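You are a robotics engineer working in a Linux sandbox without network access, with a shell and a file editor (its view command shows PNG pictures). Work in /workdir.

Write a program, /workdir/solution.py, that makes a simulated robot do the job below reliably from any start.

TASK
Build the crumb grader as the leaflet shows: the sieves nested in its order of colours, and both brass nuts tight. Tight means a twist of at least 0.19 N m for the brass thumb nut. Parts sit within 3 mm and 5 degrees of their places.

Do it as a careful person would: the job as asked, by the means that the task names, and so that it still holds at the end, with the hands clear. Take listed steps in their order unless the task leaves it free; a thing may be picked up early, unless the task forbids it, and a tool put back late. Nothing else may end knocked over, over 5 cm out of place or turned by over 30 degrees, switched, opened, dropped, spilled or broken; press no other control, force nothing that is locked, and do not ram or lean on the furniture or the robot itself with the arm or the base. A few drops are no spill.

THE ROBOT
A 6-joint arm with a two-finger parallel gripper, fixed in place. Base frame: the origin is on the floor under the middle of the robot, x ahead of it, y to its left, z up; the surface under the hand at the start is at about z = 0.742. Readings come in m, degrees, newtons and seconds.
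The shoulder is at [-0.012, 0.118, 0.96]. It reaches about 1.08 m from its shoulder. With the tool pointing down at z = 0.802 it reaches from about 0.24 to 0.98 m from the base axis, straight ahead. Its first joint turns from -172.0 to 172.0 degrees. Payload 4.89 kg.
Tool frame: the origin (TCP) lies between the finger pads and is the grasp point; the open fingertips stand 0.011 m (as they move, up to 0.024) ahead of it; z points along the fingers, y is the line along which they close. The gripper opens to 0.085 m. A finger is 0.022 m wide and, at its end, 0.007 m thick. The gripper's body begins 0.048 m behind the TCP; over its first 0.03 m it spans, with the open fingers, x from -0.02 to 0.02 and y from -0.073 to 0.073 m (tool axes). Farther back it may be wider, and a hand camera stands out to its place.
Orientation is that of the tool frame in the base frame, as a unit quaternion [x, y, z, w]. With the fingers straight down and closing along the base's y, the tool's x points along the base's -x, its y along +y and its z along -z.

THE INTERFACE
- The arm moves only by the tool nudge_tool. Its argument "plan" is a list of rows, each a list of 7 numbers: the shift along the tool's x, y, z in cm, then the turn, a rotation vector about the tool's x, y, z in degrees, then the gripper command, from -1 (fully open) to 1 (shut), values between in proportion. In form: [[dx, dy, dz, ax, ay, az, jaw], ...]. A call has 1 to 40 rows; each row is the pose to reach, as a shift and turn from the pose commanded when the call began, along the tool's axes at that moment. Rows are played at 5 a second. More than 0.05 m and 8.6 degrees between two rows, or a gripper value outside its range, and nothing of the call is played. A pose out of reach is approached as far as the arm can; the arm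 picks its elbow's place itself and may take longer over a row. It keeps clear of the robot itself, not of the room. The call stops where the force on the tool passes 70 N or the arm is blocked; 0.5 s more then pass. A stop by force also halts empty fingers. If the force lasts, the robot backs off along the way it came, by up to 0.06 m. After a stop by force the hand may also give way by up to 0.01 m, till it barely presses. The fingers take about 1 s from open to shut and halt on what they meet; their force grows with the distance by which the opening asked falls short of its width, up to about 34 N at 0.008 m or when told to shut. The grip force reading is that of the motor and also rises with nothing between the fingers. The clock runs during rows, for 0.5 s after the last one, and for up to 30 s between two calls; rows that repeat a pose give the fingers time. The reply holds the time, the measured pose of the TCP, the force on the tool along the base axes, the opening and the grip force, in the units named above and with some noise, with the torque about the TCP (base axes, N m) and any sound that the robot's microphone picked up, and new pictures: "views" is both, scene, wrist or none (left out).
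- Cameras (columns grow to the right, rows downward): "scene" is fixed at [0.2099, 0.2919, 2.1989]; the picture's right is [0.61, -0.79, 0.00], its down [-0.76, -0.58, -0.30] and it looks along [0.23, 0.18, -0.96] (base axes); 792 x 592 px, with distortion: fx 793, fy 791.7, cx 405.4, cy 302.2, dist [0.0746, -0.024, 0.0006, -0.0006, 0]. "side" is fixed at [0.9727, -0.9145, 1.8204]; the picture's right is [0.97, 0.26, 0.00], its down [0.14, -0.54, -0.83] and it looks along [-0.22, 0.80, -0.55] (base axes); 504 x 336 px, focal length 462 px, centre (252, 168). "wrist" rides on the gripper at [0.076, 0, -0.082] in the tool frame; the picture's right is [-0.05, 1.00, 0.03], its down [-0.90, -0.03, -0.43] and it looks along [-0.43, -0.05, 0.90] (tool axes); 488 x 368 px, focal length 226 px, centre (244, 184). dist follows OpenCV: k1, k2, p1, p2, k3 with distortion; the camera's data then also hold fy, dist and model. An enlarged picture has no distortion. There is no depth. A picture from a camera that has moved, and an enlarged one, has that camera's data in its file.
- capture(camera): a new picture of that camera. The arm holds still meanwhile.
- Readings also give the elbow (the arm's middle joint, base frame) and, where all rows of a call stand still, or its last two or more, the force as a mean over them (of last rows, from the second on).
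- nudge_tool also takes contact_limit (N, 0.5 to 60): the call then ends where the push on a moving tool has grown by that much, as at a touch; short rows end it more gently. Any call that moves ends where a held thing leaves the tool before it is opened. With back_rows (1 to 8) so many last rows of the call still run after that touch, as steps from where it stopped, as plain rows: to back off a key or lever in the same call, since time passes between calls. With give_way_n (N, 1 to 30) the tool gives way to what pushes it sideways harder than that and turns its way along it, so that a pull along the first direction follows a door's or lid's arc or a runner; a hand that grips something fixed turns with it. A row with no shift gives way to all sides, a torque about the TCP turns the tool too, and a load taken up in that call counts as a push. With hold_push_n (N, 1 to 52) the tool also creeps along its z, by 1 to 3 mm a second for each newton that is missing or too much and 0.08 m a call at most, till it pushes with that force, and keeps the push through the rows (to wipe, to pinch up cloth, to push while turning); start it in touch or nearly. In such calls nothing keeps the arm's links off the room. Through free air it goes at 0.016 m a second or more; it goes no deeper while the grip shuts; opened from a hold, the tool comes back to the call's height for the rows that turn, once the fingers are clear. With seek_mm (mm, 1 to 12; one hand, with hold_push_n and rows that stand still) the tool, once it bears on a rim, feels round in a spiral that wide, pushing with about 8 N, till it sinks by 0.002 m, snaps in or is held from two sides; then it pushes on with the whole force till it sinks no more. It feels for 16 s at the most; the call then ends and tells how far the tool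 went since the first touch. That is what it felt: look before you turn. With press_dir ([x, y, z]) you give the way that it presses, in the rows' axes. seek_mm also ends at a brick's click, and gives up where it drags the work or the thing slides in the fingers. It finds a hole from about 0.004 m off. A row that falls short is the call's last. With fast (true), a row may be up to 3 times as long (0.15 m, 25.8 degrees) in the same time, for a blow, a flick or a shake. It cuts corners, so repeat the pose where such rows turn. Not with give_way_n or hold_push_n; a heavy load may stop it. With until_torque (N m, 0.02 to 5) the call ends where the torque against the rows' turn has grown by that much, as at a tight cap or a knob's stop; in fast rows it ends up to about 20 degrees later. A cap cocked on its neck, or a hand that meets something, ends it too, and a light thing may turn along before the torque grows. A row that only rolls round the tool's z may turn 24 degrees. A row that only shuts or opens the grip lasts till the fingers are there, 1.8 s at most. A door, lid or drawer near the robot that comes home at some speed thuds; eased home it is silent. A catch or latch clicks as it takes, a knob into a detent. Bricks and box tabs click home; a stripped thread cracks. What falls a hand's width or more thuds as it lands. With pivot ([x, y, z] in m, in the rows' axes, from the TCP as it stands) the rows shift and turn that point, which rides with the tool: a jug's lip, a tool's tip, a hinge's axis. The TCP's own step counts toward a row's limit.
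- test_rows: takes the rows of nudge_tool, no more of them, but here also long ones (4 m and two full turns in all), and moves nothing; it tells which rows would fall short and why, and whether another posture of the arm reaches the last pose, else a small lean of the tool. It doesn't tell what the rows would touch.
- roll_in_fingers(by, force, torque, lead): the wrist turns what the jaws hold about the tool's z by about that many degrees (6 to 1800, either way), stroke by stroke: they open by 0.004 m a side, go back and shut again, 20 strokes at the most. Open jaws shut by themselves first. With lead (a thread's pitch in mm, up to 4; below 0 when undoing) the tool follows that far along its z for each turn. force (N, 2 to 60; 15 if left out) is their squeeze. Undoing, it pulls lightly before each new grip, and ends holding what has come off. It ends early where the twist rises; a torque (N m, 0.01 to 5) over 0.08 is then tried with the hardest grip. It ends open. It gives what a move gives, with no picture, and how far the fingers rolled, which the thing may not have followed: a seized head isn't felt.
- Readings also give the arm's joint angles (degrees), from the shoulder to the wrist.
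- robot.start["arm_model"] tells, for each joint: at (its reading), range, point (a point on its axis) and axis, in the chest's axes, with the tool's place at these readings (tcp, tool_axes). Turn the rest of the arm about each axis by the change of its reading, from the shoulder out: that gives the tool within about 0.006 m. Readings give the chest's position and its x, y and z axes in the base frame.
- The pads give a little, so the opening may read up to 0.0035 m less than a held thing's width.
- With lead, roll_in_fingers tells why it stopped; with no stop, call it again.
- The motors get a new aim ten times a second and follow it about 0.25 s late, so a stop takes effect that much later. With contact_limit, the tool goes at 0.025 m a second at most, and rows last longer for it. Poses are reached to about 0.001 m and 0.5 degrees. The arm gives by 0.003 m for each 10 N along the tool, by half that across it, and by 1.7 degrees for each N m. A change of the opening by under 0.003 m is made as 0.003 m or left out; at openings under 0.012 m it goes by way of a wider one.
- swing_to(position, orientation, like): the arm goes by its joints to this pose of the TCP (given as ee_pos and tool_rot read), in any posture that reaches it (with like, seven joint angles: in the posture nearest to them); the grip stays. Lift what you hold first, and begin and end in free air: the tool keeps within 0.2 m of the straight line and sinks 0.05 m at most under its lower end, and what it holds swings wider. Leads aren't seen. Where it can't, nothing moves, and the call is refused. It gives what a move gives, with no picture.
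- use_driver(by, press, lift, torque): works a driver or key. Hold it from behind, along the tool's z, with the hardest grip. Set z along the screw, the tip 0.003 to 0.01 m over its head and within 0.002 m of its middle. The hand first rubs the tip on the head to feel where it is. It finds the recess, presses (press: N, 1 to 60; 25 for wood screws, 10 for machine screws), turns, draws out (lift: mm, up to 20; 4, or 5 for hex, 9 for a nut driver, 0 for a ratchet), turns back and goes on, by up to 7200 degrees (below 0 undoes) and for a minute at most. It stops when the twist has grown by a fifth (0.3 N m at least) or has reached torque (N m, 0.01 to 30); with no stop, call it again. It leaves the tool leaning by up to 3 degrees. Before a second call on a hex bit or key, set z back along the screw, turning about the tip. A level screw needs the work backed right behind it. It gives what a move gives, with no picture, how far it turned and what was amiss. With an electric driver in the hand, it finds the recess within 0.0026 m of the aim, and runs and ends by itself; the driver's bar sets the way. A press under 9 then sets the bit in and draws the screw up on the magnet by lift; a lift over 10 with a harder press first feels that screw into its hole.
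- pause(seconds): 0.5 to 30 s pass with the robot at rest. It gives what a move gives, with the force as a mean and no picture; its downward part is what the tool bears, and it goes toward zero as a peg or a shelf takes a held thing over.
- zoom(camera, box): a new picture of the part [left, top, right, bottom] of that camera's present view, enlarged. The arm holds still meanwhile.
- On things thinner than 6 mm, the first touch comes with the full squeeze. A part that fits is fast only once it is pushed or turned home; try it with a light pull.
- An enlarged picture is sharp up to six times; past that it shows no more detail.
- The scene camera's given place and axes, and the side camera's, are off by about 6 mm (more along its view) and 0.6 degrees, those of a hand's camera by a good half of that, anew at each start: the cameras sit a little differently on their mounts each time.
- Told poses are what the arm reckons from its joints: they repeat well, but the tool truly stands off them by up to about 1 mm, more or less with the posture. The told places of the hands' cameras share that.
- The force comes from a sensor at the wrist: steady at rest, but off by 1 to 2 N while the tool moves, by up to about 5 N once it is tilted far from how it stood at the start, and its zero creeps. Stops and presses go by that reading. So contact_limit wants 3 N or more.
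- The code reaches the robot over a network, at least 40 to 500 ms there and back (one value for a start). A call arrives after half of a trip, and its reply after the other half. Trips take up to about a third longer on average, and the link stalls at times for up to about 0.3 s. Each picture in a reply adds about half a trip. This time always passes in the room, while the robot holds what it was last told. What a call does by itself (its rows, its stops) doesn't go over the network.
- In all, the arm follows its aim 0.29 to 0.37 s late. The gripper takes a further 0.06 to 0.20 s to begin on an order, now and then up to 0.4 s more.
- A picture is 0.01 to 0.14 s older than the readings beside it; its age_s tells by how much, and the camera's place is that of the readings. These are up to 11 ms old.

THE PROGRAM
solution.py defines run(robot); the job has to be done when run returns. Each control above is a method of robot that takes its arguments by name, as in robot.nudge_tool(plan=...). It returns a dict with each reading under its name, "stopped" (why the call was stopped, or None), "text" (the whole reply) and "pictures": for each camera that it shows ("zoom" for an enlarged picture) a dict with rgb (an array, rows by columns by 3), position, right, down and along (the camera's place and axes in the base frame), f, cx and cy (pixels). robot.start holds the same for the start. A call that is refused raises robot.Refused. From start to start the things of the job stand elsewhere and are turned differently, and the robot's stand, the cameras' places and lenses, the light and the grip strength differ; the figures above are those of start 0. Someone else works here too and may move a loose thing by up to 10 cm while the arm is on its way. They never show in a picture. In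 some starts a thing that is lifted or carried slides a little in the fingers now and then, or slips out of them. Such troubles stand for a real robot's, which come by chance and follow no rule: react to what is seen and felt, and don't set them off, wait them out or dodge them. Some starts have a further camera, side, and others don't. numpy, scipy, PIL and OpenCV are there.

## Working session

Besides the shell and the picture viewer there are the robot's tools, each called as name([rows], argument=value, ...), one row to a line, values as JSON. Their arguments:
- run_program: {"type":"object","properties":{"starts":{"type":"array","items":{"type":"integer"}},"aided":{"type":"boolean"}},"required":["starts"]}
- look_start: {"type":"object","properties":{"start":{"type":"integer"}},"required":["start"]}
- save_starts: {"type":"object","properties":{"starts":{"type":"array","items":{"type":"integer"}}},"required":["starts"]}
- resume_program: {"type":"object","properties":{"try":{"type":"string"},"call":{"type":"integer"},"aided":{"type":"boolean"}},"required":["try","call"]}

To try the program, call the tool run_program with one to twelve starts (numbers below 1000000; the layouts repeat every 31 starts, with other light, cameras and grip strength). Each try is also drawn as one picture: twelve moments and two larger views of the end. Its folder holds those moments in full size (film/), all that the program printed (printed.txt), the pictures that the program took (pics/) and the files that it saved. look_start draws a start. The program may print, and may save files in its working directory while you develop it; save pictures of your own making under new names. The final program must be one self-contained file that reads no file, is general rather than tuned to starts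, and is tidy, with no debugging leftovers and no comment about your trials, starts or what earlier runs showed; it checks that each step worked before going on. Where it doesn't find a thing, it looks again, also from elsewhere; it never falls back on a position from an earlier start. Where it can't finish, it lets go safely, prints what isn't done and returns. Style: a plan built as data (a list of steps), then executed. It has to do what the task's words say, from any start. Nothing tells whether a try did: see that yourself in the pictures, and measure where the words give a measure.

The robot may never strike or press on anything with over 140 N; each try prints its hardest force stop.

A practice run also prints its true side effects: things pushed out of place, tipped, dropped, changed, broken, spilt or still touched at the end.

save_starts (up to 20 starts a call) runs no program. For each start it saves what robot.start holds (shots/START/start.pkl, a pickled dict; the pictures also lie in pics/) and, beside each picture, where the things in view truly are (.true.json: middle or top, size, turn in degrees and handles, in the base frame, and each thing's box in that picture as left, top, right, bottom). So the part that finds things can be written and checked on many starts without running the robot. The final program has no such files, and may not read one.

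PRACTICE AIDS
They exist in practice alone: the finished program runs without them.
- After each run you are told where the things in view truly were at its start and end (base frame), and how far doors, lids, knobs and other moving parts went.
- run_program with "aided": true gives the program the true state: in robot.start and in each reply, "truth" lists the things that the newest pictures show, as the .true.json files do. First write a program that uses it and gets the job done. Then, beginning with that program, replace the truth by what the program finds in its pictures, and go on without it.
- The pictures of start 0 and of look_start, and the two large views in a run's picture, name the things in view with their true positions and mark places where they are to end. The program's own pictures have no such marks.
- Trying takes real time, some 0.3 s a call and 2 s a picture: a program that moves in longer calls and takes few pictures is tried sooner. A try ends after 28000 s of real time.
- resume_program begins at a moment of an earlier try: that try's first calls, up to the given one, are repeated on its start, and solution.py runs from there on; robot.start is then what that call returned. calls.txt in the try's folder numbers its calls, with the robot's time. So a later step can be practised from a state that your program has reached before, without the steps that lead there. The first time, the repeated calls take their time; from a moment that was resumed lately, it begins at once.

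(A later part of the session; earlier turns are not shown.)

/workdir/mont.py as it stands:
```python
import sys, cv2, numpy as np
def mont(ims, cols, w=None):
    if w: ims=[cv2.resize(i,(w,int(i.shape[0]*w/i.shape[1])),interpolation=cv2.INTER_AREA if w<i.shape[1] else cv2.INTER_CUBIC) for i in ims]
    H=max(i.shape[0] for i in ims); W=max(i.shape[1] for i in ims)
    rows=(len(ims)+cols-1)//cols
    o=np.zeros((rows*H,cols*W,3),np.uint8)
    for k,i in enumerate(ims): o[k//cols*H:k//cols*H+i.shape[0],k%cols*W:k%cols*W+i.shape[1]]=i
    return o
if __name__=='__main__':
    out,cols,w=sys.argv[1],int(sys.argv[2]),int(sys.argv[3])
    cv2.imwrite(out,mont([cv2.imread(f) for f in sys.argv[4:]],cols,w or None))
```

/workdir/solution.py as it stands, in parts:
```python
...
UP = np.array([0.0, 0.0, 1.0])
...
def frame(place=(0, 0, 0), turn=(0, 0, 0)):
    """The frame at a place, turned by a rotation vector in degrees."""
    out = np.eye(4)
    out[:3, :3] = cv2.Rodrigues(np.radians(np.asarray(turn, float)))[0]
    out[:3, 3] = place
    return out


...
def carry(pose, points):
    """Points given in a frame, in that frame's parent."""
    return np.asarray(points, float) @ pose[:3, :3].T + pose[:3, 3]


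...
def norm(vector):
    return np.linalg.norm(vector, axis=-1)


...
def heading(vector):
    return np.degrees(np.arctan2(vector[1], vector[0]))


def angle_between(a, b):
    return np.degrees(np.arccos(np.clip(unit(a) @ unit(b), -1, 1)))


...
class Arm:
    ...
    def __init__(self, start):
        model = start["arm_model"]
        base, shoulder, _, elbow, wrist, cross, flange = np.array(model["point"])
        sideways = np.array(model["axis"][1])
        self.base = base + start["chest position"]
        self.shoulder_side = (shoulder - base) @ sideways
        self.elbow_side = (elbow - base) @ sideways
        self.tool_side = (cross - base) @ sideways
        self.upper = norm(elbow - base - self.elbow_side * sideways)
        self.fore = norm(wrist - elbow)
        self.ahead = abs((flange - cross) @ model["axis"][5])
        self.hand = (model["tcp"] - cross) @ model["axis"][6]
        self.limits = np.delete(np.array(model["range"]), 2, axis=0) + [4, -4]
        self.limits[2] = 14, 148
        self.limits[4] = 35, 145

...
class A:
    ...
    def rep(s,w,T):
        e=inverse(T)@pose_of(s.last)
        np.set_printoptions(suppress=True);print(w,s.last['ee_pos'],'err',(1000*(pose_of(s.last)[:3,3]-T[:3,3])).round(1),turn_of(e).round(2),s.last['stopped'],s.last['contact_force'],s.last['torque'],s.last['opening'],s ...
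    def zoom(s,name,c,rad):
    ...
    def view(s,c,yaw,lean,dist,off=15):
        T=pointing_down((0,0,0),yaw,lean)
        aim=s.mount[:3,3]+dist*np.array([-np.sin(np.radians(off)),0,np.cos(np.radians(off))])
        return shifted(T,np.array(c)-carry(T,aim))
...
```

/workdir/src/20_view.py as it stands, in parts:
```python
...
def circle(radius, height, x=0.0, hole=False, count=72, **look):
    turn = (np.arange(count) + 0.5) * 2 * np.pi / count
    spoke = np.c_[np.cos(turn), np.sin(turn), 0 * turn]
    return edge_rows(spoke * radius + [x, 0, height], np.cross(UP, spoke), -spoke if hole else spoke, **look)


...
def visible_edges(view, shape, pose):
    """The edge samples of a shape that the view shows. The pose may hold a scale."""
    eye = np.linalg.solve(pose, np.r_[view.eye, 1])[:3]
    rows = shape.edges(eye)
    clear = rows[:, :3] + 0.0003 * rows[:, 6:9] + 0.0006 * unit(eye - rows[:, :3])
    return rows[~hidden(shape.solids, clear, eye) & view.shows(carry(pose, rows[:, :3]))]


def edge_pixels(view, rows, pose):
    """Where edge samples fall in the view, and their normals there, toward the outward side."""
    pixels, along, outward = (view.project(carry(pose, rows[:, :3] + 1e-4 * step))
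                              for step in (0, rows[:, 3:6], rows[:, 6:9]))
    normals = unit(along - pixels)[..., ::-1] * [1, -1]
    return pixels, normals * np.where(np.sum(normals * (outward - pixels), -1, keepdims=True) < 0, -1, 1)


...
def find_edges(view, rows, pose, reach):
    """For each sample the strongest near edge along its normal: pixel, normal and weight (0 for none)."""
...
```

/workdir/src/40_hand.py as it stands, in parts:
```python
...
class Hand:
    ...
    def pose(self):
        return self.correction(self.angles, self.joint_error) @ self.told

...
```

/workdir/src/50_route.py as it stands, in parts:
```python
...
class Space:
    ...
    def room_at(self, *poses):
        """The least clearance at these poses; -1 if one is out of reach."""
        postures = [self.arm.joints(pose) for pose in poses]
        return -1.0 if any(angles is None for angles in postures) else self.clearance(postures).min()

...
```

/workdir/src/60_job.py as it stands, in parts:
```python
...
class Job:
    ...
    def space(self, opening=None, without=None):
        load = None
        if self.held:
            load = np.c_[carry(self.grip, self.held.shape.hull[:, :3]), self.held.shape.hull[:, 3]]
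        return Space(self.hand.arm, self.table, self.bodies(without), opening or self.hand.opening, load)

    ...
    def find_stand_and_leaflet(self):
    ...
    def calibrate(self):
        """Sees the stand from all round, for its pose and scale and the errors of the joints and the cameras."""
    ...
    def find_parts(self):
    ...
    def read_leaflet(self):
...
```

```bash
cd /workdir && cat src/40_hand.py src/50_route.py
```

```text
# ---------------------------------------------------------------- the robot

WIDE_OPEN = 0.085


def fingertip(opening):
    """How far the fingertips stand ahead of the TCP."""
    return np.sqrt(0.057 ** 2 - (opening / 2 - 0.005) ** 2) - 0.0325


def finger_balls(opening):
    tip, side = fingertip(opening), opening / 2
    one = [(x, side + 0.0035, tip - 0.004, 0.0045) for x in (-0.007, 0, 0.007)]
    one += [(x, side + 0.0065, tip - back, 0.007) for x in (-0.005, 0.005) for back in (0.013, 0.023, 0.033)]
    return np.vstack([one, np.array(one) * [1, -1, 1, 1]])


def gripper_balls(opening):
    tip, side = fingertip(opening), opening / 2
    knuckle = np.linspace((0, side + 0.022, tip - 0.05, 0.014), (0, 0.052 + side / 4, -0.06 - side / 2, 0.014), 3)
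    one = np.vstack([knuckle, (0, side + 0.008, tip - 0.047, 0.015), (0, 0.018, -0.074, 0.026)])
    middle = [(0, 0, z, 0.043) for z in (-0.12, -0.15, -0.18, -0.21, -0.27)]
    extras = [(0.084, 0, -0.096, 0.024), (0.055, 0, -0.11, 0.012), (-0.044, 0, -0.095, 0.022), (-0.044, 0, -0.113, 0.022)]
    return np.vstack([one, one * [1, -1, 1, 1], middle, extras])


def zoom_box(view, points):
    """The part of a view, of the view's own proportions, that holds the points."""
    pixels = np.clip(view.project(points), 0, view.size)
    half = view.size / 2 * np.clip(np.max(np.ptp(pixels, axis=0) / view.size), 1 / 6, 1)
    middle = np.clip((pixels.min(0) + pixels.max(0)) / 2, half, view.size - half)
    return [int(round(value)) for value in (*(middle - half), *(middle + half))]


class Hand:
    """Moves the tool and takes pictures. Its poses are corrected by the calibration."""

    def __init__(self, robot):
        self.robot, self.reading = robot, robot.start
        self.arm = Arm(robot.start)
        self.jaw = -1.0
        self.joint_error, self.wrist_error, self.scene_error = np.zeros(6), np.eye(4), np.eye(4)
        self.mount = inverse(self.told) @ camera_pose(robot.start["pictures"]["wrist"])

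    @property
    def told(self):
        return frame(self.reading["ee_pos"], Rotation.from_quat(self.reading["tool_rot"]).as_rotvec(degrees=True))

    @property
    def angles(self):
        return np.delete(self.reading["joint angles"], 2)

    @property
    def pose(self):
        return self.correction(self.angles, self.joint_error) @ self.told

    @property
    def opening(self):
        return self.reading["opening"]

    def correction(self, angles, joint_error):
        return self.arm.chain(angles + joint_error)[0] @ inverse(self.arm.chain(angles)[0])

    def play(self, poses, rest=2, **options):
        """Goes through the poses; returns why it stopped early, or None."""
        aims, angles = [], self.angles
        for pose in poses + poses[-1:] * rest:
            solved = self.arm.joints(pose)
            angles = angles if solved is None else solved
            aims.append(inverse(self.correction(angles, self.joint_error)) @ pose)
        origin = self.told
        for batch in np.array_split(np.array(aims), -(-len(aims) // 40)):
            changes = inverse(origin) @ batch
            rows = [[float(value) for value in (*100 * change[:3, 3], *turn_of(change), self.jaw)] for change in changes]
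            self.reading = self.robot.nudge_tool(plan=rows, **options)
            if self.reading["stopped"]:
                break
            origin = batch[-1]
        return self.reading["stopped"]

    def move(self, pose, step=0.015):
        """A straight move through free air."""
        stopped = self.play(between(self.pose, pose, step))
        if stopped:
            raise Trouble(stopped)

    def feel(self, pose, force, step=0.004):
        """A straight move that ends at a touch; returns how far it fell short."""
        self.play(between(self.pose, pose, step), rest=1, contact_limit=force)
        return norm(self.pose[:3, 3] - pose[:3, 3])

    def settle(self, pose):
        """Goes to a pose as exactly as the arm can."""
        self.move(pose)
        for _ in range(6):
            miss = inverse(self.pose) @ pose
            shift, turn = miss[:3, 3], turn_of(miss)
            if norm(shift[:2]) < 0.0006 and abs(shift[2]) < 0.001 and abs(turn).max() < 0.4:
                break
            self.move(self.pose @ frame(0.6 * shift, 0.6 * turn))

    def open_to(self, opening):
        self.jaw = float(1 - 2 * min(opening, WIDE_OPEN) / WIDE_OPEN)
        self.reading = self.robot.nudge_tool(plan=[[0, 0, 0, 0, 0, 0, self.jaw]] * 3)

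    def fingers_screen(self):
        tip, side = fingertip(self.opening) + 0.001, self.opening / 2 - 0.0003
        solids = [Box((-0.021, -0.075, -0.1), (0.021, 0.075, -0.047))]
        for half, reach, ahead in ((0.012, 0.01, tip), (0.009, 0.016, tip - 0.006), (0.02, 0.045, tip - 0.036)):
            solids += [Box((-half, side, -0.06), (half, side + reach, ahead)),
                       Box((-half, -side - reach, -0.06), (half, -side, ahead))]
        return self.pose, solids

    def arm_screens(self):
        pose, corners = self.arm.chain(self.angles)
        corners = [self.arm.base, *corners, carry(pose, (0, 0, -0.1))]
        links = [rod(*link) for link in zip(corners, corners[1:], (0.09, 0.08, 0.058, 0.064, 0.064, 0.058))]
        return links + [rod(*carry(pose, [(0, -0.04, -0.04), (0, 0.04, -0.04)]), 0.065),
                        rod(*carry(pose, [(-0.03, 0, -0.1), (0.08, 0, -0.1)]), 0.035)]

    def picture(self, camera, pose, points):
        if points is None:
            return self.robot.capture(camera=camera)["pictures"][camera]
        whole = View(self.robot.start["pictures"][camera])
        whole.pose = pose
        return self.robot.zoom(camera=camera, box=zoom_box(whole, points))["pictures"]["zoom"]

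    def wrist_view(self, points=None):
        """A view from the hand, enlarged round the points if any are given."""
        view = View(self.picture("wrist", self.pose @ self.mount @ self.wrist_error, points), [self.fingers_screen()])
        view.pose = self.correction(self.angles, self.joint_error) @ view.pose @ self.wrist_error
        return view

    def scene_view(self, points=None):
        pose = camera_pose(self.robot.start["pictures"]["scene"]) @ self.scene_error
        view = View(self.picture("scene", pose, points), self.arm_screens())
        view.pose = pose
        return view

    def looking_at(self, point, distance, roll, lean=0.0, aside=14.0):
        """The pose that has a point so far ahead of the hand's camera, clear of the fingers in its picture."""
        pose = pointing_down((0, 0, 0), heading(point - self.arm.base) + 169 - roll, lean)
        sight = self.mount[:3, 3] + distance * np.array([-np.sin(np.radians(aside)), 0, np.cos(np.radians(aside))])
        return shifted(pose, point - carry(pose, sight))


# ---------------------------------------------------------------- keeping clear of things

class Space:
    """The free room for the arm, with the jaws at one opening and a load (balls in the tool frame) in them.

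    Bodies are (pose, solids, doubt): the doubt is how far a body may stand off its pose.
    """
    MARGIN = 0.012

    def __init__(self, arm, table, bodies, opening, load=None):
        self.arm, self.table, self.loaded = arm, table, load is not None
        self.bodies = [(inverse(pose), solids, doubt) for pose, solids, doubt in bodies]
        self.balls = np.vstack([gripper_balls(opening), finger_balls(opening)] + [load] * self.loaded)
        links = [np.linspace(0.06, 0.07, 8), np.full(3, 0.07), np.r_[0.07, np.full(12, 0.048), 0.062],
                 [0.062, 0.05, 0.05, 0.062], [0.062, 0.05, 0.058]]
        self.link_steps = [len(radii) for radii in links]
        self.radii = np.concatenate(links + [self.balls[:, 3]])
        self.off_table = sum(self.link_steps) + len(gripper_balls(opening))

    def clearance(self, postures):
        """For each set of joint angles, the least gap to a body or (fingers and load apart) to the table."""
        poses, corners = (np.array(values) for values in zip(*map(self.arm.chain, postures)))
        shoulder = self.arm.base + self.arm.shoulder_side * unit(corners[:, 0] - corners[:, 1])
        corners = [shoulder, *corners.swapaxes(0, 1)]
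        links = [np.linspace(*link, axis=1) for link in zip(corners, corners[1:], self.link_steps)]
        centres = np.concatenate(links + [carry(poses, self.balls[:, :3])], axis=1)
        gaps = np.full(centres.shape[:2], 1.0)
        gaps[:, :self.off_table] = centres[:, :self.off_table, 2] - self.table
        for back, solids, doubt in self.bodies:
            local = carry(back, centres)
            for solid in solids:
                gaps = np.minimum(gaps, solid.distance(local) - doubt)
        return (gaps - self.radii).min(1)

    def room_at(self, *poses):
        """The least clearance at these poses; -1 if one is out of reach."""
        postures = [self.arm.joints(pose) for pose in poses]
        return -1.0 if any(angles is None for angles in postures) else self.clearance(postures).min()

    def leg(self, start, end, step):
        """Postures from start to end on which the TCP swings round the base and its height changes evenly."""
        ends = np.array([self.arm.chain(angles)[0][:3, 3] for angles in (start, end)]) - self.arm.base
        radii, bearings = norm(ends[:, :2]), np.arctan2(ends[:, 1], ends[:, 0])
        change = end - start
        length = np.hypot(norm(ends[1] - ends[0]), 0.5 * radii.max() * np.ptp(bearings))
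        turn = norm([change[0] - change[5], change[1] + change[2] - change[3], change[4], 0.7 * change[0]])
        postures = []
        for share in np.linspace(0, 1, 2 + int(max(length / step, turn / 7))):
            angles = start + share * change
            radius, bearing, height = (first + share * (last - first) for first, last in (radii, bearings, ends[:, 2]))
            pose = self.arm.chain(angles)[0]
            pose[:3, 3] = self.arm.base + [radius * np.cos(bearing), radius * np.sin(bearing), height]
            solved = self.arm.joints(pose)
            postures.append(angles if solved is None else solved)
        return postures

    def stations(self, start, end):
        """Postures at which a route may turn: over its ends, round them and drawn in toward the base."""
        poses = []
        heights = start[2, 3], end[2, 3]
        for pose in (start, end):
            inward = (self.arm.base - pose[:3, 3]) * [1, 1, 0]
            upright = pointing_down(pose[:3, 3], heading(pose[:3, 0]))
            for height in (*heights, pose[2, 3] + 0.05, *(self.table + np.array([0.14, 0.23, 0.36]))):
                rise = max(height - pose[2, 3], 0) * UP
                poses += [shifted(pose, rise + way * unit(inward)) for way in (0, 0.07, 0.18)]
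                poses += [shifted(upright, rise + inward - radius * unit(inward)) for radius in (0.4, 0.6)]
            for turn, height in itertools.product(range(0, 360, 30), heights):
                poses.append(shifted(pose, carry(frame(turn=(0, 0, turn)), (0.15, 0, height - pose[2, 3]))))
        postures = [angles for angles in map(self.arm.joints, poses) if angles is not None]
        return list(np.unique(np.round(postures, 2), axis=0))

    def route(self, start, goal):
        """Poses for the shortest clear way from a posture to a pose. A load is kept low."""
        end = self.arm.joints(goal)
        if end is None:
            raise Trouble("that place is out of reach")
        stations = self.stations(self.arm.chain(start)[0], goal)
        nodes = [start, end] + [angles for angles, gap in zip(stations, self.clearance(stations)) if gap > 0.003]
        needed = np.minimum(self.clearance(nodes) - 0.002, self.MARGIN)
        places = np.array([self.arm.chain(angles)[0][:3, 3] for angles in nodes])
        queue, reached = [(0.0, 0.0, [0])], set()
        while queue:
            _, cost, way = heapq.heappop(queue)
            here = way[-1]
            if here in reached or (here and self.clearance(self.leg(nodes[way[-2]], nodes[here], 0.012)).min()
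                                   < needed[way[-2:]].min()):
                continue
            if here == 1:
                return self.poses_along([nodes[index] for index in way])
            reached.add(here)
            for there in set(range(len(nodes))) - reached:
                height = (places[here, 2] + places[there, 2]) / 2 - self.table
                total = cost + 0.02 + (norm(places[there] - places[here]) * (1 + 8 * height * self.loaded)
                                       + 20 * (self.MARGIN - needed[there]) * (there != 1))
                heapq.heappush(queue, (total + norm(places[1] - places[there]), total, way + [there]))
        raise Trouble("there is no clear way")

    def poses_along(self, stations):
        step = 0.025 if self.loaded else 0.04
        poses = [self.arm.chain(stations[0])[0]]
        for start, end in zip(stations, stations[1:]):
            for angles in self.leg(start, end, step)[1:] + [end]:
                poses += between(poses[-1], self.arm.chain(angles)[0], 0.046, 8.0)
        return poses[1:]
```

```bash
cd /workdir && cat src/60_job.py; cat dev.py truth.py t_plan.py
```

```text
# ---------------------------------------------------------------- the job

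@dataclass(eq=False)
class Thing:
    name: str
    shape: object
    pose: np.ndarray = None
    doubt: float = 0.006
    seat: np.ndarray = None
    seated: bool = False

    @property
    def place(self):
        return self.pose[:3, 3]


def bounds(shape, pose, slack):
    """Points round a part, for framing it in a picture."""
    return np.vstack([carry(pose, shape.hull[:, :3]) + (slack + 0.006) * way for way in np.vstack([np.eye(3), -np.eye(3)])])


def grasps(shape, pose):
    """Every (cost, tool pose) that pinches a part; upright ones cost least."""
    corners = [(x, y * (shape.width / 2 + 0.007), fingertip(shape.width)) for x in (-0.011, 0.011) for y in (-1, 1)]
    for cost, place, yaw, tips in shape.holds():
        for lean, tip in itertools.product((0, 8, -8, 15, -15, 22, -22, 29, -29, 36, -36, 43, -43, 50, -50), tips):
            tool = pointing_down((0, 0, 0), yaw, lean, tip)
            slant = np.hypot(lean, tip)
            tool[2, 3] = max(shape.floor - 0.0001 * slant, 0.0015) - carry(tool, corners)[:, 2].min()
            tool[:2, 3] = place[:2] - tool[:2, 2] * (place[2] - tool[2, 3]) / tool[2, 2]
            yield cost + slant + abs(lean) / 2 + 20 * (lean != 0), pose @ tool


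def fit_loose(view, shape, pose, pivot, leeway, search):
    """Fits a part that may have shifted and turned (six values, in the pivot's frame): (pose, share)."""
    local = inverse(pivot) @ pose

    def arrange(values):
        return [pivot @ frame(values[:3], values[3:]) @ local]

    best = fit_edges([view], shape, arrange, np.zeros(6), leeway)
    chance = np.random.default_rng(0)
    for scope in (0.4, 1, 1):
        if best[1] > 0.8:
            break
        values = np.zeros(6)
        for shrink, blur in ((1, 0.0016), (0.4, 0.001), (0.15, 0.0005)):
            trials = values + chance.uniform(-1, 1, (2000, 6)) * search * scope * shrink
            poses = [arrange(trial)[0] for trial in trials]
            chosen = best_pose(view, shape, arrange(values)[0], poses, blur)
            values = next(trial for trial, other in zip(trials, poses) if other is chosen)
        best = max(best, fit_edges([view], shape, arrange, values, leeway), key=lambda fit: fit[1])
    return arrange(best[0])[0], best[1]


class Job:
    def __init__(self, robot):
        self.hand = Hand(robot)
        self.table = TABLE_HEIGHT
        self.stand, self.leaflet = Thing("stand", Stand(0.96)), Thing("leaflet", None)
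        self.parts, self.order = {}, []
        self.held = self.grip = None
        self.overview = []
        self.ground = []
        camera = View(robot.start["pictures"]["scene"])
        self.middle = camera.at_height(camera.size / 2, self.table)

    # ------------------------------------------------------------ moving

    def bodies(self, *without):
        """What the arm has to keep clear of: (pose, solids, doubt)."""
        things = [thing for thing in (self.stand, *self.parts.values())
                  if thing.pose is not None and thing is not self.held and thing not in without]
        bodies = [(thing.pose, thing.shape.solids, thing.doubt) for thing in things]
        if self.leaflet.pose is None:
            return bodies + [(np.eye(4), [Box((-2, -2, 0), (2, 2, self.table + 0.3))], 0)]
        return bodies + [(*body, self.leaflet.doubt) for body in self.leaflet.shape.bodies(self.leaflet.pose)]

    def space(self, opening=None, without=None):
        load = None
        if self.held:
            load = np.c_[carry(self.grip, self.held.shape.hull[:, :3]), self.held.shape.hull[:, 3]]
        return Space(self.hand.arm, self.table, self.bodies(without), opening or self.hand.opening, load)

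    def travel(self, pose):
        stopped = self.hand.play(self.space().route(self.hand.angles, pose))
        if stopped:
            raise Trouble(stopped)

    def travel_to_any(self, poses):
        """Goes to the first of the poses that is free."""
        space = self.space()
        pose = next((pose for pose in poses if space.room_at(pose) > 0.008), None)
        if pose is not None:
            self.travel(pose)
        return pose is not None

    def look_down_on(self, point, distance):
        roll = self.hand.angles[5]
        rolls = sorted(range(-150, 151, 30), key=lambda other: abs(other - roll))
        return self.travel_to_any(self.hand.looking_at(point, distance + more, roll, lean)
                                  for lean in (0, -15, 15, -30, 30, -45) for more in (0, 0.06, 0.14) for roll in rolls)

    # ------------------------------------------------------------ looking

    def screened(self, view, *without):
        """The view, knowing what the other things hide in it."""
        view = copy.copy(view)
        if self.leaflet.pose is not None:
            view.screens = view.screens + self.leaflet.shape.bodies(self.leaflet.pose)[:1]
        things = [thing for thing in self.parts.values() if thing.seated] + [self.stand] * (self.stand.pose is not None)
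        view.screens = view.screens + [(thing.pose, thing.shape.solids) for thing in things if thing not in without]
        if self.held and self.held not in without:
            view.screens.append((self.hand.pose @ self.grip, self.held.shape.solids))
        return view

    def overviews(self):
        """Views of the whole table, each with the arm drawn in to another side."""
        hand = self.hand
        bearing = heading(self.middle - hand.arm.base)
        side = 1 if heading(hand.pose[:3, 3] - hand.arm.base) > bearing else -1
        for swing in (35 * side, -35 * side, 0):
            place = carry(frame(hand.arm.base * [1, 1, 0], (0, 0, bearing + 12 + swing)), (0.36, 0, self.table))
            if self.travel_to_any(pointing_down(place + height * UP, bearing + swing + 170) for height in (0.2, 0.35)):
                yield hand.scene_view()

    def hand_views(self, centre):
        """Wide views from the hand, over a place and ever farther round it."""
        places = [centre + [x, y, 0] for x in spread(0.5, 0.25) for y in spread(0.5, 0.25)]
        for place in sorted(places, key=lambda place: norm(place - centre)):
            if norm(place - self.middle) < 0.5 and self.look_down_on(place, 0.34):
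                yield self.hand.wrist_view()

    def find_stand_and_leaflet(self):
        hand = self.hand
        hand.move(shifted(hand.pose, max(self.table + 0.35 - hand.pose[2, 3], 0) * UP), 0.03)
        for view in itertools.chain(self.overviews(), self.hand_views(self.middle)):
            self.overview.append(view)
            if len(self.overview) == 1:
                continue
            stands = [(seen.shows(carry(pose, self.stand.shape.outline[:, :3])).mean(), pose) for seen in self.overview[-2:]
                      for pose in find(seen, self.stand.shape, self.middle, 0.55)[:1]]
            if stands and self.stand.pose is None:
                self.stand.pose, self.stand.doubt = max(stands, key=lambda stand: stand[0])[1], 0.015
            if self.stand.pose is not None and self.locate_leaflet(0.025):
                return
        raise Trouble("the stand and the leaflet were not both found")

    def locate_leaflet(self, doubt):
        fits = [fit for view in self.overview for fit in leaflet_fits(view, self.stand.place)]
        share, shape, pose = max(fits, key=lambda fit: fit[0], default=(0, None, None))
        if share > 0.45:
            self.leaflet = Thing("leaflet", shape, pose, doubt)
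        return share > 0.45

    def stand_view(self, slack):
        shape = self.stand.shape
        points = np.vstack([rectangle(95 * shape.mm + slack, 65 * shape.mm + slack, 0)]
                           + [circle(0.01 + slack, shape.height, x) for x in shape.posts])
        return self.hand.wrist_view(carry(self.stand.pose, points[:, :3]))

    def calibrate(self):
        """Sees the stand from all round, for its pose and scale and the errors of the joints and the cameras."""
        hand, stand, sights = self.hand, self.stand, []
        angles = [(0, 0), (0, -22), (-75, -18), (-160, 0), (-80, 12), (0, 12), (80, 12), (160, 0), (80, -15)]
        for roll, lean in angles * 3:
            if len(sights) < 8 and self.travel_to_any(hand.looking_at(stand.place, distance, roll, lean * share)
                                                      for share in (1, 0.5, 0) for distance in (0.32, 0.36, 0.4)):
                view = self.stand_view(0.01)
                poses = (find(view, stand.shape, stand.place, 0.13)
                         or find(hand.wrist_view(), stand.shape, stand.place, 0.2))
                if poses:
                    moved = norm(poses[0][:3, 3] - stand.place) > (0.014 if sights else 0.04)
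                    sights = [] if moved else sights + [(view, hand.angles, poses[0])]
                    stand.pose = poses[0]
                if len(sights) == 8 and not self.solve_calibration(sights):
                    sights = sights[4:]
        if len(sights) < 8:
            raise Trouble("the stand could not be measured")

    def solve_calibration(self, sights):
        hand, shape, guess = self.hand, self.stand.shape, self.stand.pose

        def unpack(values):
            pose = guess @ frame(values[:3], (0, 0, values[3]))
            return pose, 1 + values[4], frame(values[5:8], values[8:11]), np.r_[0, values[11:], 0]

        def arrange(values):
            pose, size, wrist_error, joint_error = unpack(values)
            return [view.pose @ inverse(hand.correction(angles, joint_error) @ view.pose @ wrist_error)
                    @ pose @ np.diag([size] * 3 + [1]) for view, angles, _ in sights]

        def centre_misses(values):
            centre = (0, 0, 20 * shape.mm)
            misses = [view.project(carry(pose, centre)) - view.project(carry(seen, centre))
                      for (view, _, seen), pose in zip(sights, arrange(values))]
            return np.r_[np.ravel(misses), values / leeway]

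        leeway = np.array([0.02, 0.02, 0.02, 2, 0.04] + [0.002] * 3 + [0.3] * 3 + [0.04] * 4)
        values = least_squares(centre_misses, np.zeros(15), x_scale=leeway).x
        values, share = fit_edges([sight[0] for sight in sights], shape, arrange, values, leeway, (8, 6, 4, 3, 2, 2))
        if share < 0.8:
            return False
        pose, size, hand.wrist_error, hand.joint_error = unpack(values)
        self.stand.shape, self.stand.pose, self.stand.doubt = Stand(1000 * shape.mm * size), pose, 0.0
        self.table = self.middle[2] = pose[2, 3]
        return True

    def find_parts(self):
        hand, stand = self.hand, self.stand
        fixed = [view for view in self.overview if np.allclose(view.pose, self.overview[0].pose)]
        seen = [pose for view in fixed for pose in find(view, stand.shape, stand.place, 0.03, 1)]
        if seen:
            was, should = (unit(carry(inverse(fixed[0].pose), place)) for place in (seen[0][:3, 3], stand.place))
            hand.scene_error = frame(turn=np.degrees(np.cross(was, should)))
            for view in fixed:
                view.pose = view.pose @ hand.scene_error
            self.locate_leaflet(0.008)
        scale = 1000 * stand.shape.mm
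        shapes = {"pan": Ring(scale, "grey"), **{f"{colour} sieve": Ring(scale, colour) for colour in HUES},
                  "lid": Lid(scale), "clamp bar": Bar(scale), "first nut": Nut(scale), "second nut": Nut(scale)}
        self.parts = {name: Thing(name, shape) for name, shape in shapes.items()}
        self.ground = [stand.place]
        for part in self.parts.values():
            any(self.spot(part, view, self.middle, 0.65, 0.006) for view in self.overview)

    def spot(self, part, view, centre, half, doubt):
        """Looks in a view for a part that lies on the table, and notes where it is."""
        others = [other for other in self.parts.values() if other is not part and other.pose is not None]
        for pose in find(self.screened(view), part.shape, np.r_[centre[:2], self.table], half, 3 + int(20 * half)):
            taken = [other for other in others if norm(other.place - pose[:3, 3]) < 0.012]
            if not taken and self.stand.shape.solids[0].distance(carry(inverse(self.stand.pose), pose[:3, 3])) > 0.005:
                part.pose, part.doubt = pose, doubt
                self.ground.append(part.place)
                return True
        return False

    def read_leaflet(self):
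        hand, leaflet = self.hand, self.leaflet
        corners = carry(leaflet.pose, leaflet.shape.panel(0, 0, 1, 1, 2))

        def views():
            yield hand.scene_view(corners)
            for _ in self.overviews():
                yield hand.scene_view(corners)
            for back in (0.0, 0.08, -0.08):
                place = carry(leaflet.pose, (0, -back, 0.33))
                if self.travel_to_any(pointing_down(place, heading(-leaflet.pose[:3, 1]), lean) for lean in (-25, -10, 0)):
                    yield hand.wrist_view(corners)

        self.order = next(filter(None, (read_order(view, leaflet.shape, leaflet.pose) for view in views())), None)
        if not self.order:
            raise Trouble("the leaflet could not be read")

    def search(self, part):
        """Finds a part that is not where it was expected."""
        centre = self.middle if part.pose is None else np.r_[part.place[:2], self.table]
        part.pose = None
        if self.spot(part, self.hand.wrist_view(), centre, 0.2, 0.003):
            return
        for view in itertools.chain(self.overviews(), self.hand_views(centre)):
            if self.spot(part, view, self.middle, 0.65, 0.006):
                return
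        raise Trouble(f"the {part.name} is nowhere to be seen")

    # ------------------------------------------------------------ taking and putting

    def best_grasp(self, part):
        hand, shape = self.hand, part.shape
        space, roll = self.space(shape.gap, part), hand.angles[5]
        best, least = None, np.inf
        for cost, pose in sorted(grasps(shape, part.pose), key=lambda grasp: grasp[0]):
            if cost > least:
                break
            angles = hand.arm.joints(shifted(pose, part.doubt * unit(pose[:3, 3] - hand.arm.base)))
            if angles is not None:
                room = space.room_at(pose, shifted(pose, LIFT * UP), *(pose @ frame((0, 0, -back)) for back in (0.02, 0.045)))
                cost += abs(angles[5]) / 60 + abs(angles[5] - roll) / 40 + 300 * max(0.025 - room, 0) + 8000 * max(0.004 - room, 0)
                if room > -0.002 and cost < least:
                    best, least = pose, cost
        if best is None:
            raise Trouble(f"the {part.name} can't be reached")
        return best

    def close_look(self, part):
        """Measures a part from just short of its grasp; False if it isn't there."""
        grasp = self.best_grasp(part)
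        offset = carry(inverse(grasp), part.place)[0]
        if not self.travel_to_any(grasp @ frame((ahead, 0, -back)) for ahead in (offset - 0.02, 0) for back in (0.11, 0.08, 0.14)):
            self.look_down_on(part.place, 0.2)
        return self.spot(part, self.hand.wrist_view(bounds(part.shape, part.pose, 0.012)), part.place, 0.025, 0.001)

    def measure_grip(self):
        """Sees how the held part lies in the fingers."""
        hand, shape = self.hand, self.held.shape
        pose, pinch = hand.pose @ self.grip, hand.pose @ frame((0, 0, fingertip(shape.width) - 0.007))
        if abs(hand.opening - shape.width) < 0.007:
            view = hand.wrist_view(bounds(shape, pose, 0.008))
            pose, share = fit_loose(view, shape, pose, pinch, shape.play / 5, shape.play)
            if share > 0.55 and shape.looks_right(view, pose):
                self.grip = inverse(hand.pose) @ pose
                return
        raise Trouble(f"the {self.held.name} is not in the fingers as it should be")

    def take(self, part):
        hand = self.hand
        hand.open_to(WIDE_OPEN)
        for _ in range(4):
            if part.pose is not None and self.close_look(part):
                break
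            self.search(part)
        else:
            raise Trouble(f"the {part.name} could not be measured")
        grasp = self.best_grasp(part)
        hand.open_to(part.shape.gap)
        near = grasp @ frame((0, 0, -0.035))
        self.travel(near)
        hand.settle(near)
        if hand.feel(grasp, 5) > 0.003:
            raise Trouble(f"the fingers met something on their way to the {part.name}")
        hand.settle(grasp)
        hand.open_to(0)
        self.held, self.grip = part, inverse(hand.pose) @ part.pose
        self.grip = part.shape.squared(self.grip)
        self.measure_grip()
        hand.move(shifted(hand.pose, LIFT * UP), 0.01)

    def placing(self, seats, height):
        """Of the poses for the held part, the one at which the arm is most at ease, from a height down; or None."""
        space, roll = self.space(), self.hand.angles[5]
        bare = Space(self.hand.arm, self.table, self.bodies(), self.held.shape.gap)
        best, least = None, np.inf
        for cost, seat in seats:
            tool = seat @ inverse(self.grip)
            angles = self.hand.arm.joints(tool)
            if angles is not None and cost < least:
                room = min(space.room_at(shifted(tool, height * UP)) + 0.01, bare.room_at(tool, tool @ frame((0, 0, -0.04))))
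                cost += abs(angles[5] - roll) / 60 + abs(angles[5]) / 100 + 500 * max(0.02 - room, 0)
                if room > 0.001 and cost < least:
                    best, least = seat, cost
        return best

    def let_go(self):
        hand, part = self.hand, self.held
        part.pose, self.held = hand.pose @ self.grip, None
        hand.open_to(part.shape.gap - 0.004)
        hand.move(hand.pose @ frame((0, 0, -0.04)), 0.01)

    def set_aside(self):
        """Stands the held part on a free patch of table where it can be taken upright."""
        hand, part = self.hand, self.held
        now = hand.pose @ self.grip
        known = cv2.convexHull(np.array(self.ground, np.float32)[:, :2].copy())
        places = np.array([self.middle + [x, y, 0] for x in spread(0.6, 0.02) for y in spread(0.6, 0.02)])
        reach = norm((places - hand.arm.base)[:, :2])
        outside = np.array([-cv2.pointPolygonTest(known, tuple(place[:2]), True) for place in places])
        free = np.min([solid.distance(carry(inverse(pose), places + 0.008 * UP)) - doubt
                       for pose, solids, doubt in self.bodies() for solid in solids], axis=0) - part.shape.radius
        costs = 30 * norm(places - now[:3, 3]) + 300 * np.maximum(0.045 - free, 0) + 100 * np.maximum(outside, 0)
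        good = np.flatnonzero((reach > 0.42) & (reach < 0.87) & (outside < 0.04) & (free > 0.01))
        seats = [(costs[index] + abs(turn) / 30, frame(places[index], (0, 0, heading(now[:3, 0]) + turn)))
                 for index in sorted(good, key=costs.__getitem__)[:150] for turn in (0, 25, -25)]
        seat = self.placing(seats, LIFT)
        if seat is None:
            raise Trouble(f"there is no room to put the {part.name} down")
        self.travel(shifted(seat @ inverse(self.grip), LIFT * UP))
        self.measure_grip()
        tool = seat @ inverse(self.grip)
        hand.move(shifted(tool, 0.01 * UP))
        hand.feel(shifted(tool, -0.002 * UP), 3, 0.0015)
        self.let_go()
        part.pose = seat

    def put(self, part):
        """Carries the held part to its seat and lowers it till it bears there. False if the grip won't do for that."""
        hand, shape = self.hand, part.shape
        turns = None
        for height in (0.03, 0.006, None):
            if not shape.held_well(self.grip):
                return False
            if turns is None:
                seat = self.placing([(0, self.stand.pose @ part.seat @ frame(turn=(0, 0, turn))) for turn in shape.turns],
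                                    shape.entry + height)
                if seat is None:
                    return False
                turns = inverse(self.stand.pose) @ seat
                self.travel(shifted(seat @ inverse(self.grip), (shape.entry + height) * UP))
            elif height:
                hand.move(shifted(self.stand.pose @ turns @ inverse(self.grip), (shape.entry + height) * UP))
            if height:
                self.measure_grip()
        tool = self.stand.pose @ turns @ inverse(self.grip)
        hand.settle(shifted(tool, (shape.entry + 0.003) * UP))
        hand.feel(shifted(tool, -0.004 * UP), 4, 0.0012)
        return True

    def fit(self, name, seat):
        part = self.parts[name]
        part.seat = seat
        for _ in range(4):
            self.take(part)
            if self.put(part):
                break
            self.set_aside()
        if "nut" in name:
            return
        self.let_go()
        part.seated, part.doubt = True, 0.0


import glob,pickle
exec(''.join(open(f).read() for f in sorted(glob.glob('/workdir/src/*.py'))))
from mont import mont
np.set_printoptions(precision=4,suppress=True,linewidth=200)
def overlay(view,shape,pose,k=2,reach=2):
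    im=cv2.resize(np.ascontiguousarray(view.rgb[...,::-1]),None,fx=k,fy=k,interpolation=cv2.INTER_CUBIC)
    rows=visible_edges(view,shape,pose)
    if not len(rows): return im
    px,n=edge_pixels(view,rows,pose); q,_,w=find_edges(view,rows,pose,reach)
    for a,b,c,r in zip(px,q,w,rows):
        ok=c>.3*r[10] and norm(a-b)<1.2
        cv2.circle(im,tuple(int(v) for v in np.round(((a+.5)*k-.5)*8)),10,(0,255,0) if ok else (255,0,255),-1,cv2.LINE_AA,3)
    return im
import json,pickle,numpy as np,os
def things(s):
    T={}
    for c in ['scene','wrist','side']:
        f=f'/workdir/shots/{s}/pics/000_{c}.true.json'
        if os.path.exists(f):
            for x in json.load(open(f))['things']: T[(x['name'],tuple(x['centre']))]=x
    return list(T.values())
def start(s): return pickle.load(open(f'/workdir/shots/{s}/start.pkl','rb'))
def allstarts(): return sorted(int(x) for x in os.listdir('/workdir/shots'))
from dev import *
from truth import *
import sys,time,os
class R: pass
def mkjob(s):
    r=R(); r.start=start(s); j=Job(r); T=things(s); st=[t for t in T if t['name']=='sieve stand'][0]; z0=st['foot_top_z'][0]; sc=st['size'][0]/.19
    P=lambda t:frame((*t['centre'][:2],z0),(0,0,t['yaw']))
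    j.table=j.middle[2]=z0; j.stand=Thing('stand',Stand(sc),P(st),0)
    f=f'/tmp/leaf{s}.pkl'
    if not os.path.exists(f):
        j.overview=[View(start(k)['pictures']['scene']) for k in allstarts() if k%31==s][:2]; j.locate_leaflet(.008); pickle.dump((j.leaflet.shape.width,j.leaflet.pose),open(f,'wb'))
    w,p=pickle.load(open(f,'rb')); j.leaflet=Thing('l',Leaflet(w),p,.008)
    for name,sh in [('bottom pan',Ring(sc,'grey'))]+[(c+' sieve',Ring(sc,c)) for c in list(HUES)[::-1]]+[('sieve lid',Lid(sc)),('clamp bar',Bar(sc)),('brass thumb nut',Nut(sc))]:
        for i,t in enumerate(t for t in T if t['name']==name): j.parts[name+str(i)]=Thing(name,sh,P(t))
    j.ground=[p.place for p in j.parts.values()]
    return j
if __name__=='__main__':
  for s in map(int,sys.argv[1:]):
    j=mkjob(s); out=[]; t0=time.time()
    for p in j.parts.values():
        try:
            g=j.best_grasp(p); sl=angle_between(g[:3,2],-UP); room=j.space(p.shape.gap,p).room_at(g); G=inverse(g)@p.pose
            if sl>1 or room<.006 or isinstance(p.shape,Bar) and abs(G[0,3])>.03: out.append('%s lean%.0f tip%.0f room%.0f q6 %.0f'%(p.name[:9],np.degrees(np.arcsin(g[2,0])),np.degrees(np.arcsin(g[2,1])),room*1000,j.hand.arm.joints(g)[5])+(' off%.0f skew%.0f'%(G[0,3]*1000,np.degrees(np.arcsin(G[1,0]))) if isinstance(p.shape,Bar) else '')+(' ctrz %.0f'%(1000*((g@p.shape.squared(G))[2,3]-j.table)) if isinstance(p.shape,Ring) else ''))
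        except Trouble as e: out.append('!!'+str(e))
        p.pose=None
    print(s,' | '.join(out),'%.0fs'%(time.time()-t0),flush=True)
```

View /workdir/start0/pics/000_scene.png

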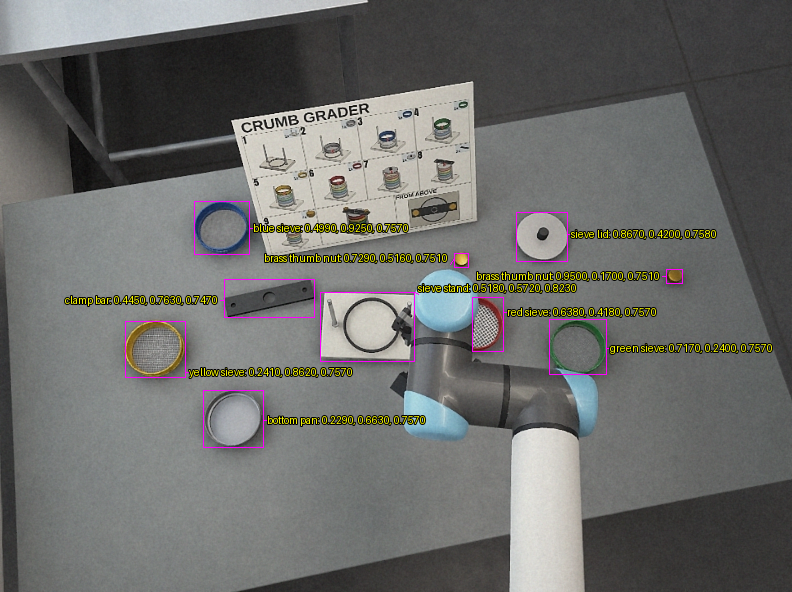

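```bash
cd /workdir && ls runs runs/007_start22 v | head -80; cat shots/0/pics/000_scene.true.json | head -c 2500
```

```text
runs:
003_start0
005_start22
006_start22
007_start22

runs/007_start22:
calls.txt
data.pkl
film
film.png
pics
printed.txt
solution.py

v:
a.png
b.png
{"time_s": 0.0, "things": [{"name": "sieve stand", "centre": [0.518, 0.572, 0.823], "size": [0.186, 0.127, 0.163], "yaw": -55.0, "tilt": 0, "foot_top_z": [0.742, 0.905], "box": [320, 292, 414, 361]}, {"name": "bottom pan", "centre": [0.229, 0.663, 0.757], "size": [0.101, 0.101, 0.03], "yaw": 61.0, "tilt": 0, "foot_top_z": [0.742, 0.772], "box": [203, 390, 263, 447]}, {"name": "blue sieve", "centre": [0.499, 0.925, 0.757], "size": [0.101, 0.101, 0.03], "yaw": -63.0, "tilt": 0, "foot_top_z": [0.742, 0.772], "box": [194, 201, 249, 254]}, {"name": "green sieve", "centre": [0.717, 0.24, 0.757], "size": [0.101, 0.101, 0.03], "yaw": -102.0, "tilt": 0, "foot_top_z": [0.742, 0.772], "box": [549, 319, 606, 374]}, {"name": "yellow sieve", "centre": [0.241, 0.862, 0.757], "size": [0.101, 0.101, 0.03], "yaw": 37.0, "tilt": 0, "foot_top_z": [0.742, 0.772], "box": [125, 321, 185, 377]}, {"name": "red sieve", "centre": [0.638, 0.418, 0.757], "size": [0.101, 0.101, 0.03], "yaw": 160.0, "tilt": 0, "foot_top_z": [0.742, 0.772], "box": [472, 297, 503, 351]}, {"name": "sieve lid", "centre": [0.867, 0.42, 0.758], "size": [0.101, 0.101, 0.031], "yaw": 39.0, "tilt": 0, "foot_top_z": [0.742, 0.773], "box": [516, 212, 567, 261]}, {"name": "clamp bar", "centre": [0.445, 0.763, 0.747], "size": [0.166, 0.037, 0.01], "yaw": -40.0, "tilt": 0, "foot_top_z": [0.742, 0.752], "box": [224, 279, 314, 317]}, {"name": "brass thumb nut", "centre": [0.729, 0.516, 0.751], "size": [0.027, 0.027, 0.019], "yaw": 47.0, "tilt": 0, "foot_top_z":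 [0.742, 0.761], "box": [454, 253, 468, 267]}, {"name": "brass thumb nut", "centre": [0.95, 0.17, 0.751], "size": [0.027, 0.027, 0.019], "yaw": -11.0, "tilt": 0, "foot_top_z": [0.742, 0.761], "box": [666, 269, 682, 283]}]}
```

```bash
cd /workdir && cat > src/70_plan.py <<'EOF'
def assembly(order, mm):
    steps, height = [], 18.0
    for name in ["pan"] + [f"{colour} sieve" for colour in order]:
        steps.append((name, frame((0, 0, height * mm))))
        height += 23.5
    steps.append(("lid", frame((0, 0, height * mm))))
    steps.append(("clamp bar", frame((0, 0, (height + 10) * mm))))
    steps.append(("first nut", frame((70 * mm, 0, 165.5 * mm))))
    return steps


def run(robot):
    job = Job(robot)
    job.find_stand_and_leaflet()
    job.calibrate()
    job.find_parts()
    job.read_leaflet()
    for name, seat in assembly(job.order, job.stand.shape.mm):
        job.fit(name, seat)


EOF
cat > dbg.py <<'EOF'
# ======== dev only ========
import time as _time, pickle as _pickle, functools as _ft, traceback as _tb
np.set_printoptions(precision=4,suppress=True,linewidth=220)
_D=dict(depth=0,n=0,job=None,img=0,t=0.0,truth=None,robot=None)
def _log(*a): print('%4d %6.1f %s'%(_D['n'],_D['t'],'  '*_D['depth'])+' '.join(str(x) for x in a),flush=True)
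def _p(P):
    if P is None: return 'None'
    return '[%.1f %.1f %.1f|yaw%.1f tilt%.1f]'%(*(P[:3,3]*1000),heading(P[:3,0]),min(angle_between(P[:3,2],UP),angle_between(P[:3,2],-UP)))
def _s(x):
    if isinstance(x,Thing): return x.name
    if isinstance(x,np.ndarray): return _p(x) if x.shape==(4,4) else str(x) if x.size<7 else 'arr'
    if isinstance(x,(bool,np.bool_,str,int,type(None))): return str(x)
    if isinstance(x,float): return '%.4f'%x
    return type(x).__name__
def _overlay(view,shape,pose,tag):
    im=np.ascontiguousarray(view.rgb[...,::-1]); k=1
    if pose is not None:
        rows=visible_edges(view,shape,pose)
        if len(rows):
            px,n=edge_pixels(view,rows,pose); q,_,w=find_edges(view,rows,pose,2)
            for a,b,c,r in zip(px,q,w,rows):
                cv2.circle(im,tuple(int(v) for v in np.round(a*8)),8,(0,255,0) if c>.3*r[10] and norm(a-b)<1.2 else (255,0,255),-1,cv2.LINE_AA,3)
    cv2.putText(im,'%d %s'%(_D['n'],tag),(4,16),0,.55,(0,255,255),2); _D['img']+=1
    cv2.imwrite('o%03d_%03d.jpg'%(_D['n'],_D['img']),im)
class _Robot:
    def __init__(s,r): s._r=r; s.start=r.start; s.Refused=r.Refused
    def __getattr__(s,name):
        f=getattr(s._r,name)
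        def g(**k):
            _D['n']+=1; r=f(**k); _D['t']=r.get('time_s',_D['t'])
            if r.get('truth'): _D['truth']=r['truth']
            opts={a:b for a,b in k.items() if a!='plan'}
            if name not in('zoom','capture') and (opts or r.get('stopped') or name!='nudge_tool' or 'sound' in r['text'] or norm(r['contact_force'])>6):
                extra=[l for l in r['text'].split('\n') if l.split(':')[0] not in('time_s','ee_pos','tool_rot','contact_force','torque','opening','grasp_force','joint angles','elbow','chest position','chest axes')]
                _log('.',name,opts,'z%.1f'%(1000*r['ee_pos'][2]),'F',r['contact_force'],'T',r['torque'],'op%.1f'%(1000*r['opening']),'g',r['grasp_force'],' / '.join(extra))
            return r
        return g
def _wrap(cls,name,after=None):
    if not hasattr(cls,name): return
    f=getattr(cls,name)
    @_ft.wraps(f)
    def g(self,*a,**k):
        if cls is Job: _D['job']=self
        t0=_time.process_time(); head=name+'('+','.join(map(_s,a))+')'
        if not after: _log(head)
        _D['depth']+=1
        try: r=f(self,*a,**k)
        except Trouble as e:
            _D['depth']-=1; _log('!!',head,e); raise
        _D['depth']-=1
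        if after: _log(head,'->',_s(r),after(self,r,*a),'cpu%.1f'%(_time.process_time()-t0))
        return r
    setattr(cls,name,g)
def _true(part,P):
    T=_D['truth']
    if not T or P is None: return ''
    T=T['things'] if isinstance(T,dict) else T
    key={'pan':'bottom pan','lid':'sieve lid','stand':'sieve stand'}.get(part.name,'brass thumb nut' if 'nut' in part.name else part.name)
    c=carry(P,(0,0,part.shape.height/2)); T=[t for t in T if t['name']==key]
    if not T: return '(no truth)'
    t=min(T,key=lambda t:norm(c-t['centre'])); return 'ERR %s truetilt %s yaw %s'%(np.round(1000*(c-t['centre']),1),t['tilt'],t['yaw'])
exec(open('/workdir/dbg_hooks.py').read())
_run=run
def _save(job,tag):
    h=job.hand; r=h.robot; h.robot=None; ov=job.overview; job.overview=[]
    def enc(o):
        if isinstance(o,(Job,Hand,Arm,Thing,Part,Stand,Leaflet,Tube,Box)): return ('@',type(o).__name__,id(o),{k:enc(v) for k,v in vars(o).items()})
        if isinstance(o,dict): return {k:enc(v) for k,v in o.items() if k!='pictures'}
        if isinstance(o,list): return [enc(v) for v in o]
        return o
    _pickle.dump((enc(job),r.start),open('state_%03d.pkl'%_D['n'],'wb')); h.robot=r; job.overview=ov
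def _load(robot,path):
    e,start=_pickle.load(open(path,'rb')); seen={}
    def dec(o):
        if isinstance(o,tuple) and o[:1]==('@',):
            if o[2] not in seen:
                c=globals()[o[1]]; x=seen[o[2]]=c.__new__(c); vars(x).update({k:dec(v) for k,v in o[3].items()})
                if isinstance(x,(Part,Stand)): x.__init__(1000*x.mm,*([x.colour] if c is Ring else []))
            return seen[o[2]]
        if isinstance(o,dict): return {k:dec(v) for k,v in o.items()}
        if isinstance(o,list): return [dec(v) for v in o]
        return o
    job=dec(e); job.hand.robot=robot
    if 'ee_pos' in robot.start: job.hand.reading=robot.start
    robot.start=start; _D['n']=int(path[-7:-4]); return job
def run(robot):
    robot=_Robot(robot)
    try:
        if 'RESUME' in globals(): resumed(_load(robot,RESUME))
        else: _run(robot)
    except Exception: _tb.print_exc(file=__import__('sys').stdout)
    _log('END cpu %.0f'%_time.process_time())
EOF
cat > dbg_hooks.py <<'EOF'
for _n in 'find_stand_and_leaflet calibrate find_parts search take set_aside put let_go fit'.split(): _wrap(Job,_n)
def _a_spot(j,r,part,view,*a):
    if not any(view is v for v in j.overview): _overlay(view,part.shape,part.pose,'spot %s %s'%(part.name,r))
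    return _p(part.pose)+(_true(part,part.pose) if r else '')
_wrap(Job,'spot',_a_spot)
_wrap(Job,'solve_calibration',lambda j,r,*a:'%s s%.3f %s'%(_p(j.stand.pose),1000*j.stand.shape.mm,_true(j.stand,j.stand.pose)))
_wrap(Job,'locate_leaflet',lambda j,r,*a:_p(j.leaflet.pose))
_wrap(Job,'read_leaflet',lambda j,r,*a:j.order)
_wrap(Job,'best_grasp',lambda j,r,p:'room %.1f'%(1000*j.space(p.shape.gap,p).room_at(r)))
_wrap(Job,'measure_grip',lambda j,r,*a:'grip%s op%.1f %s'%(_p(j.grip),1000*j.hand.opening,_true(j.held,j.hand.pose@j.grip)))
_wrap(Hand,'settle',lambda h,r,P:'miss %s'%np.round(1000*(h.pose[:3,3]-P[:3,3]),1))
_wrap(Hand,'feel',lambda h,r,*a:'')
_fl=fit_loose
def fit_loose(view,shape,*a):
    r=_fl(view,shape,*a); _overlay(view,shape,r[0],'fit %.2f'%r[1]); _log('fit_loose share %.2f'%r[1]); return r
def _saver(name):
    f=getattr(Job,name)
    def g(self,*a):
        _save(self,name); _log('SAVED before',name); return f(self,*a)
    setattr(Job,name,g)
for _n in ('fit','put'): _saver(_n)
EOF
cat > build.sh <<'EOF'
#!/bin/bash
# build.sh [dev [resume.py]]
cd /workdir; cat src/*.py > solution.py
if [ "$1" = dev ]; then python3 - <<'PY'
d=open('/workdir/dbg.py').read().replace("exec(open('/workdir/dbg_hooks.py').read())",open('/workdir/dbg_hooks.py').read())
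open('/workdir/solution.py','a').write(d)
PY
[ -n "$2" ] && cat $2 >> solution.py
else python3 -c "s=open('/workdir/solution.py').read().rstrip()+'\n';open('/workdir/solution.py','w').write(s)"; fi
python3 -m py_compile solution.py && wc -l solution.py
EOF
chmod +x build.sh; ./build.sh dev
```

```text
1538 solution.py
```

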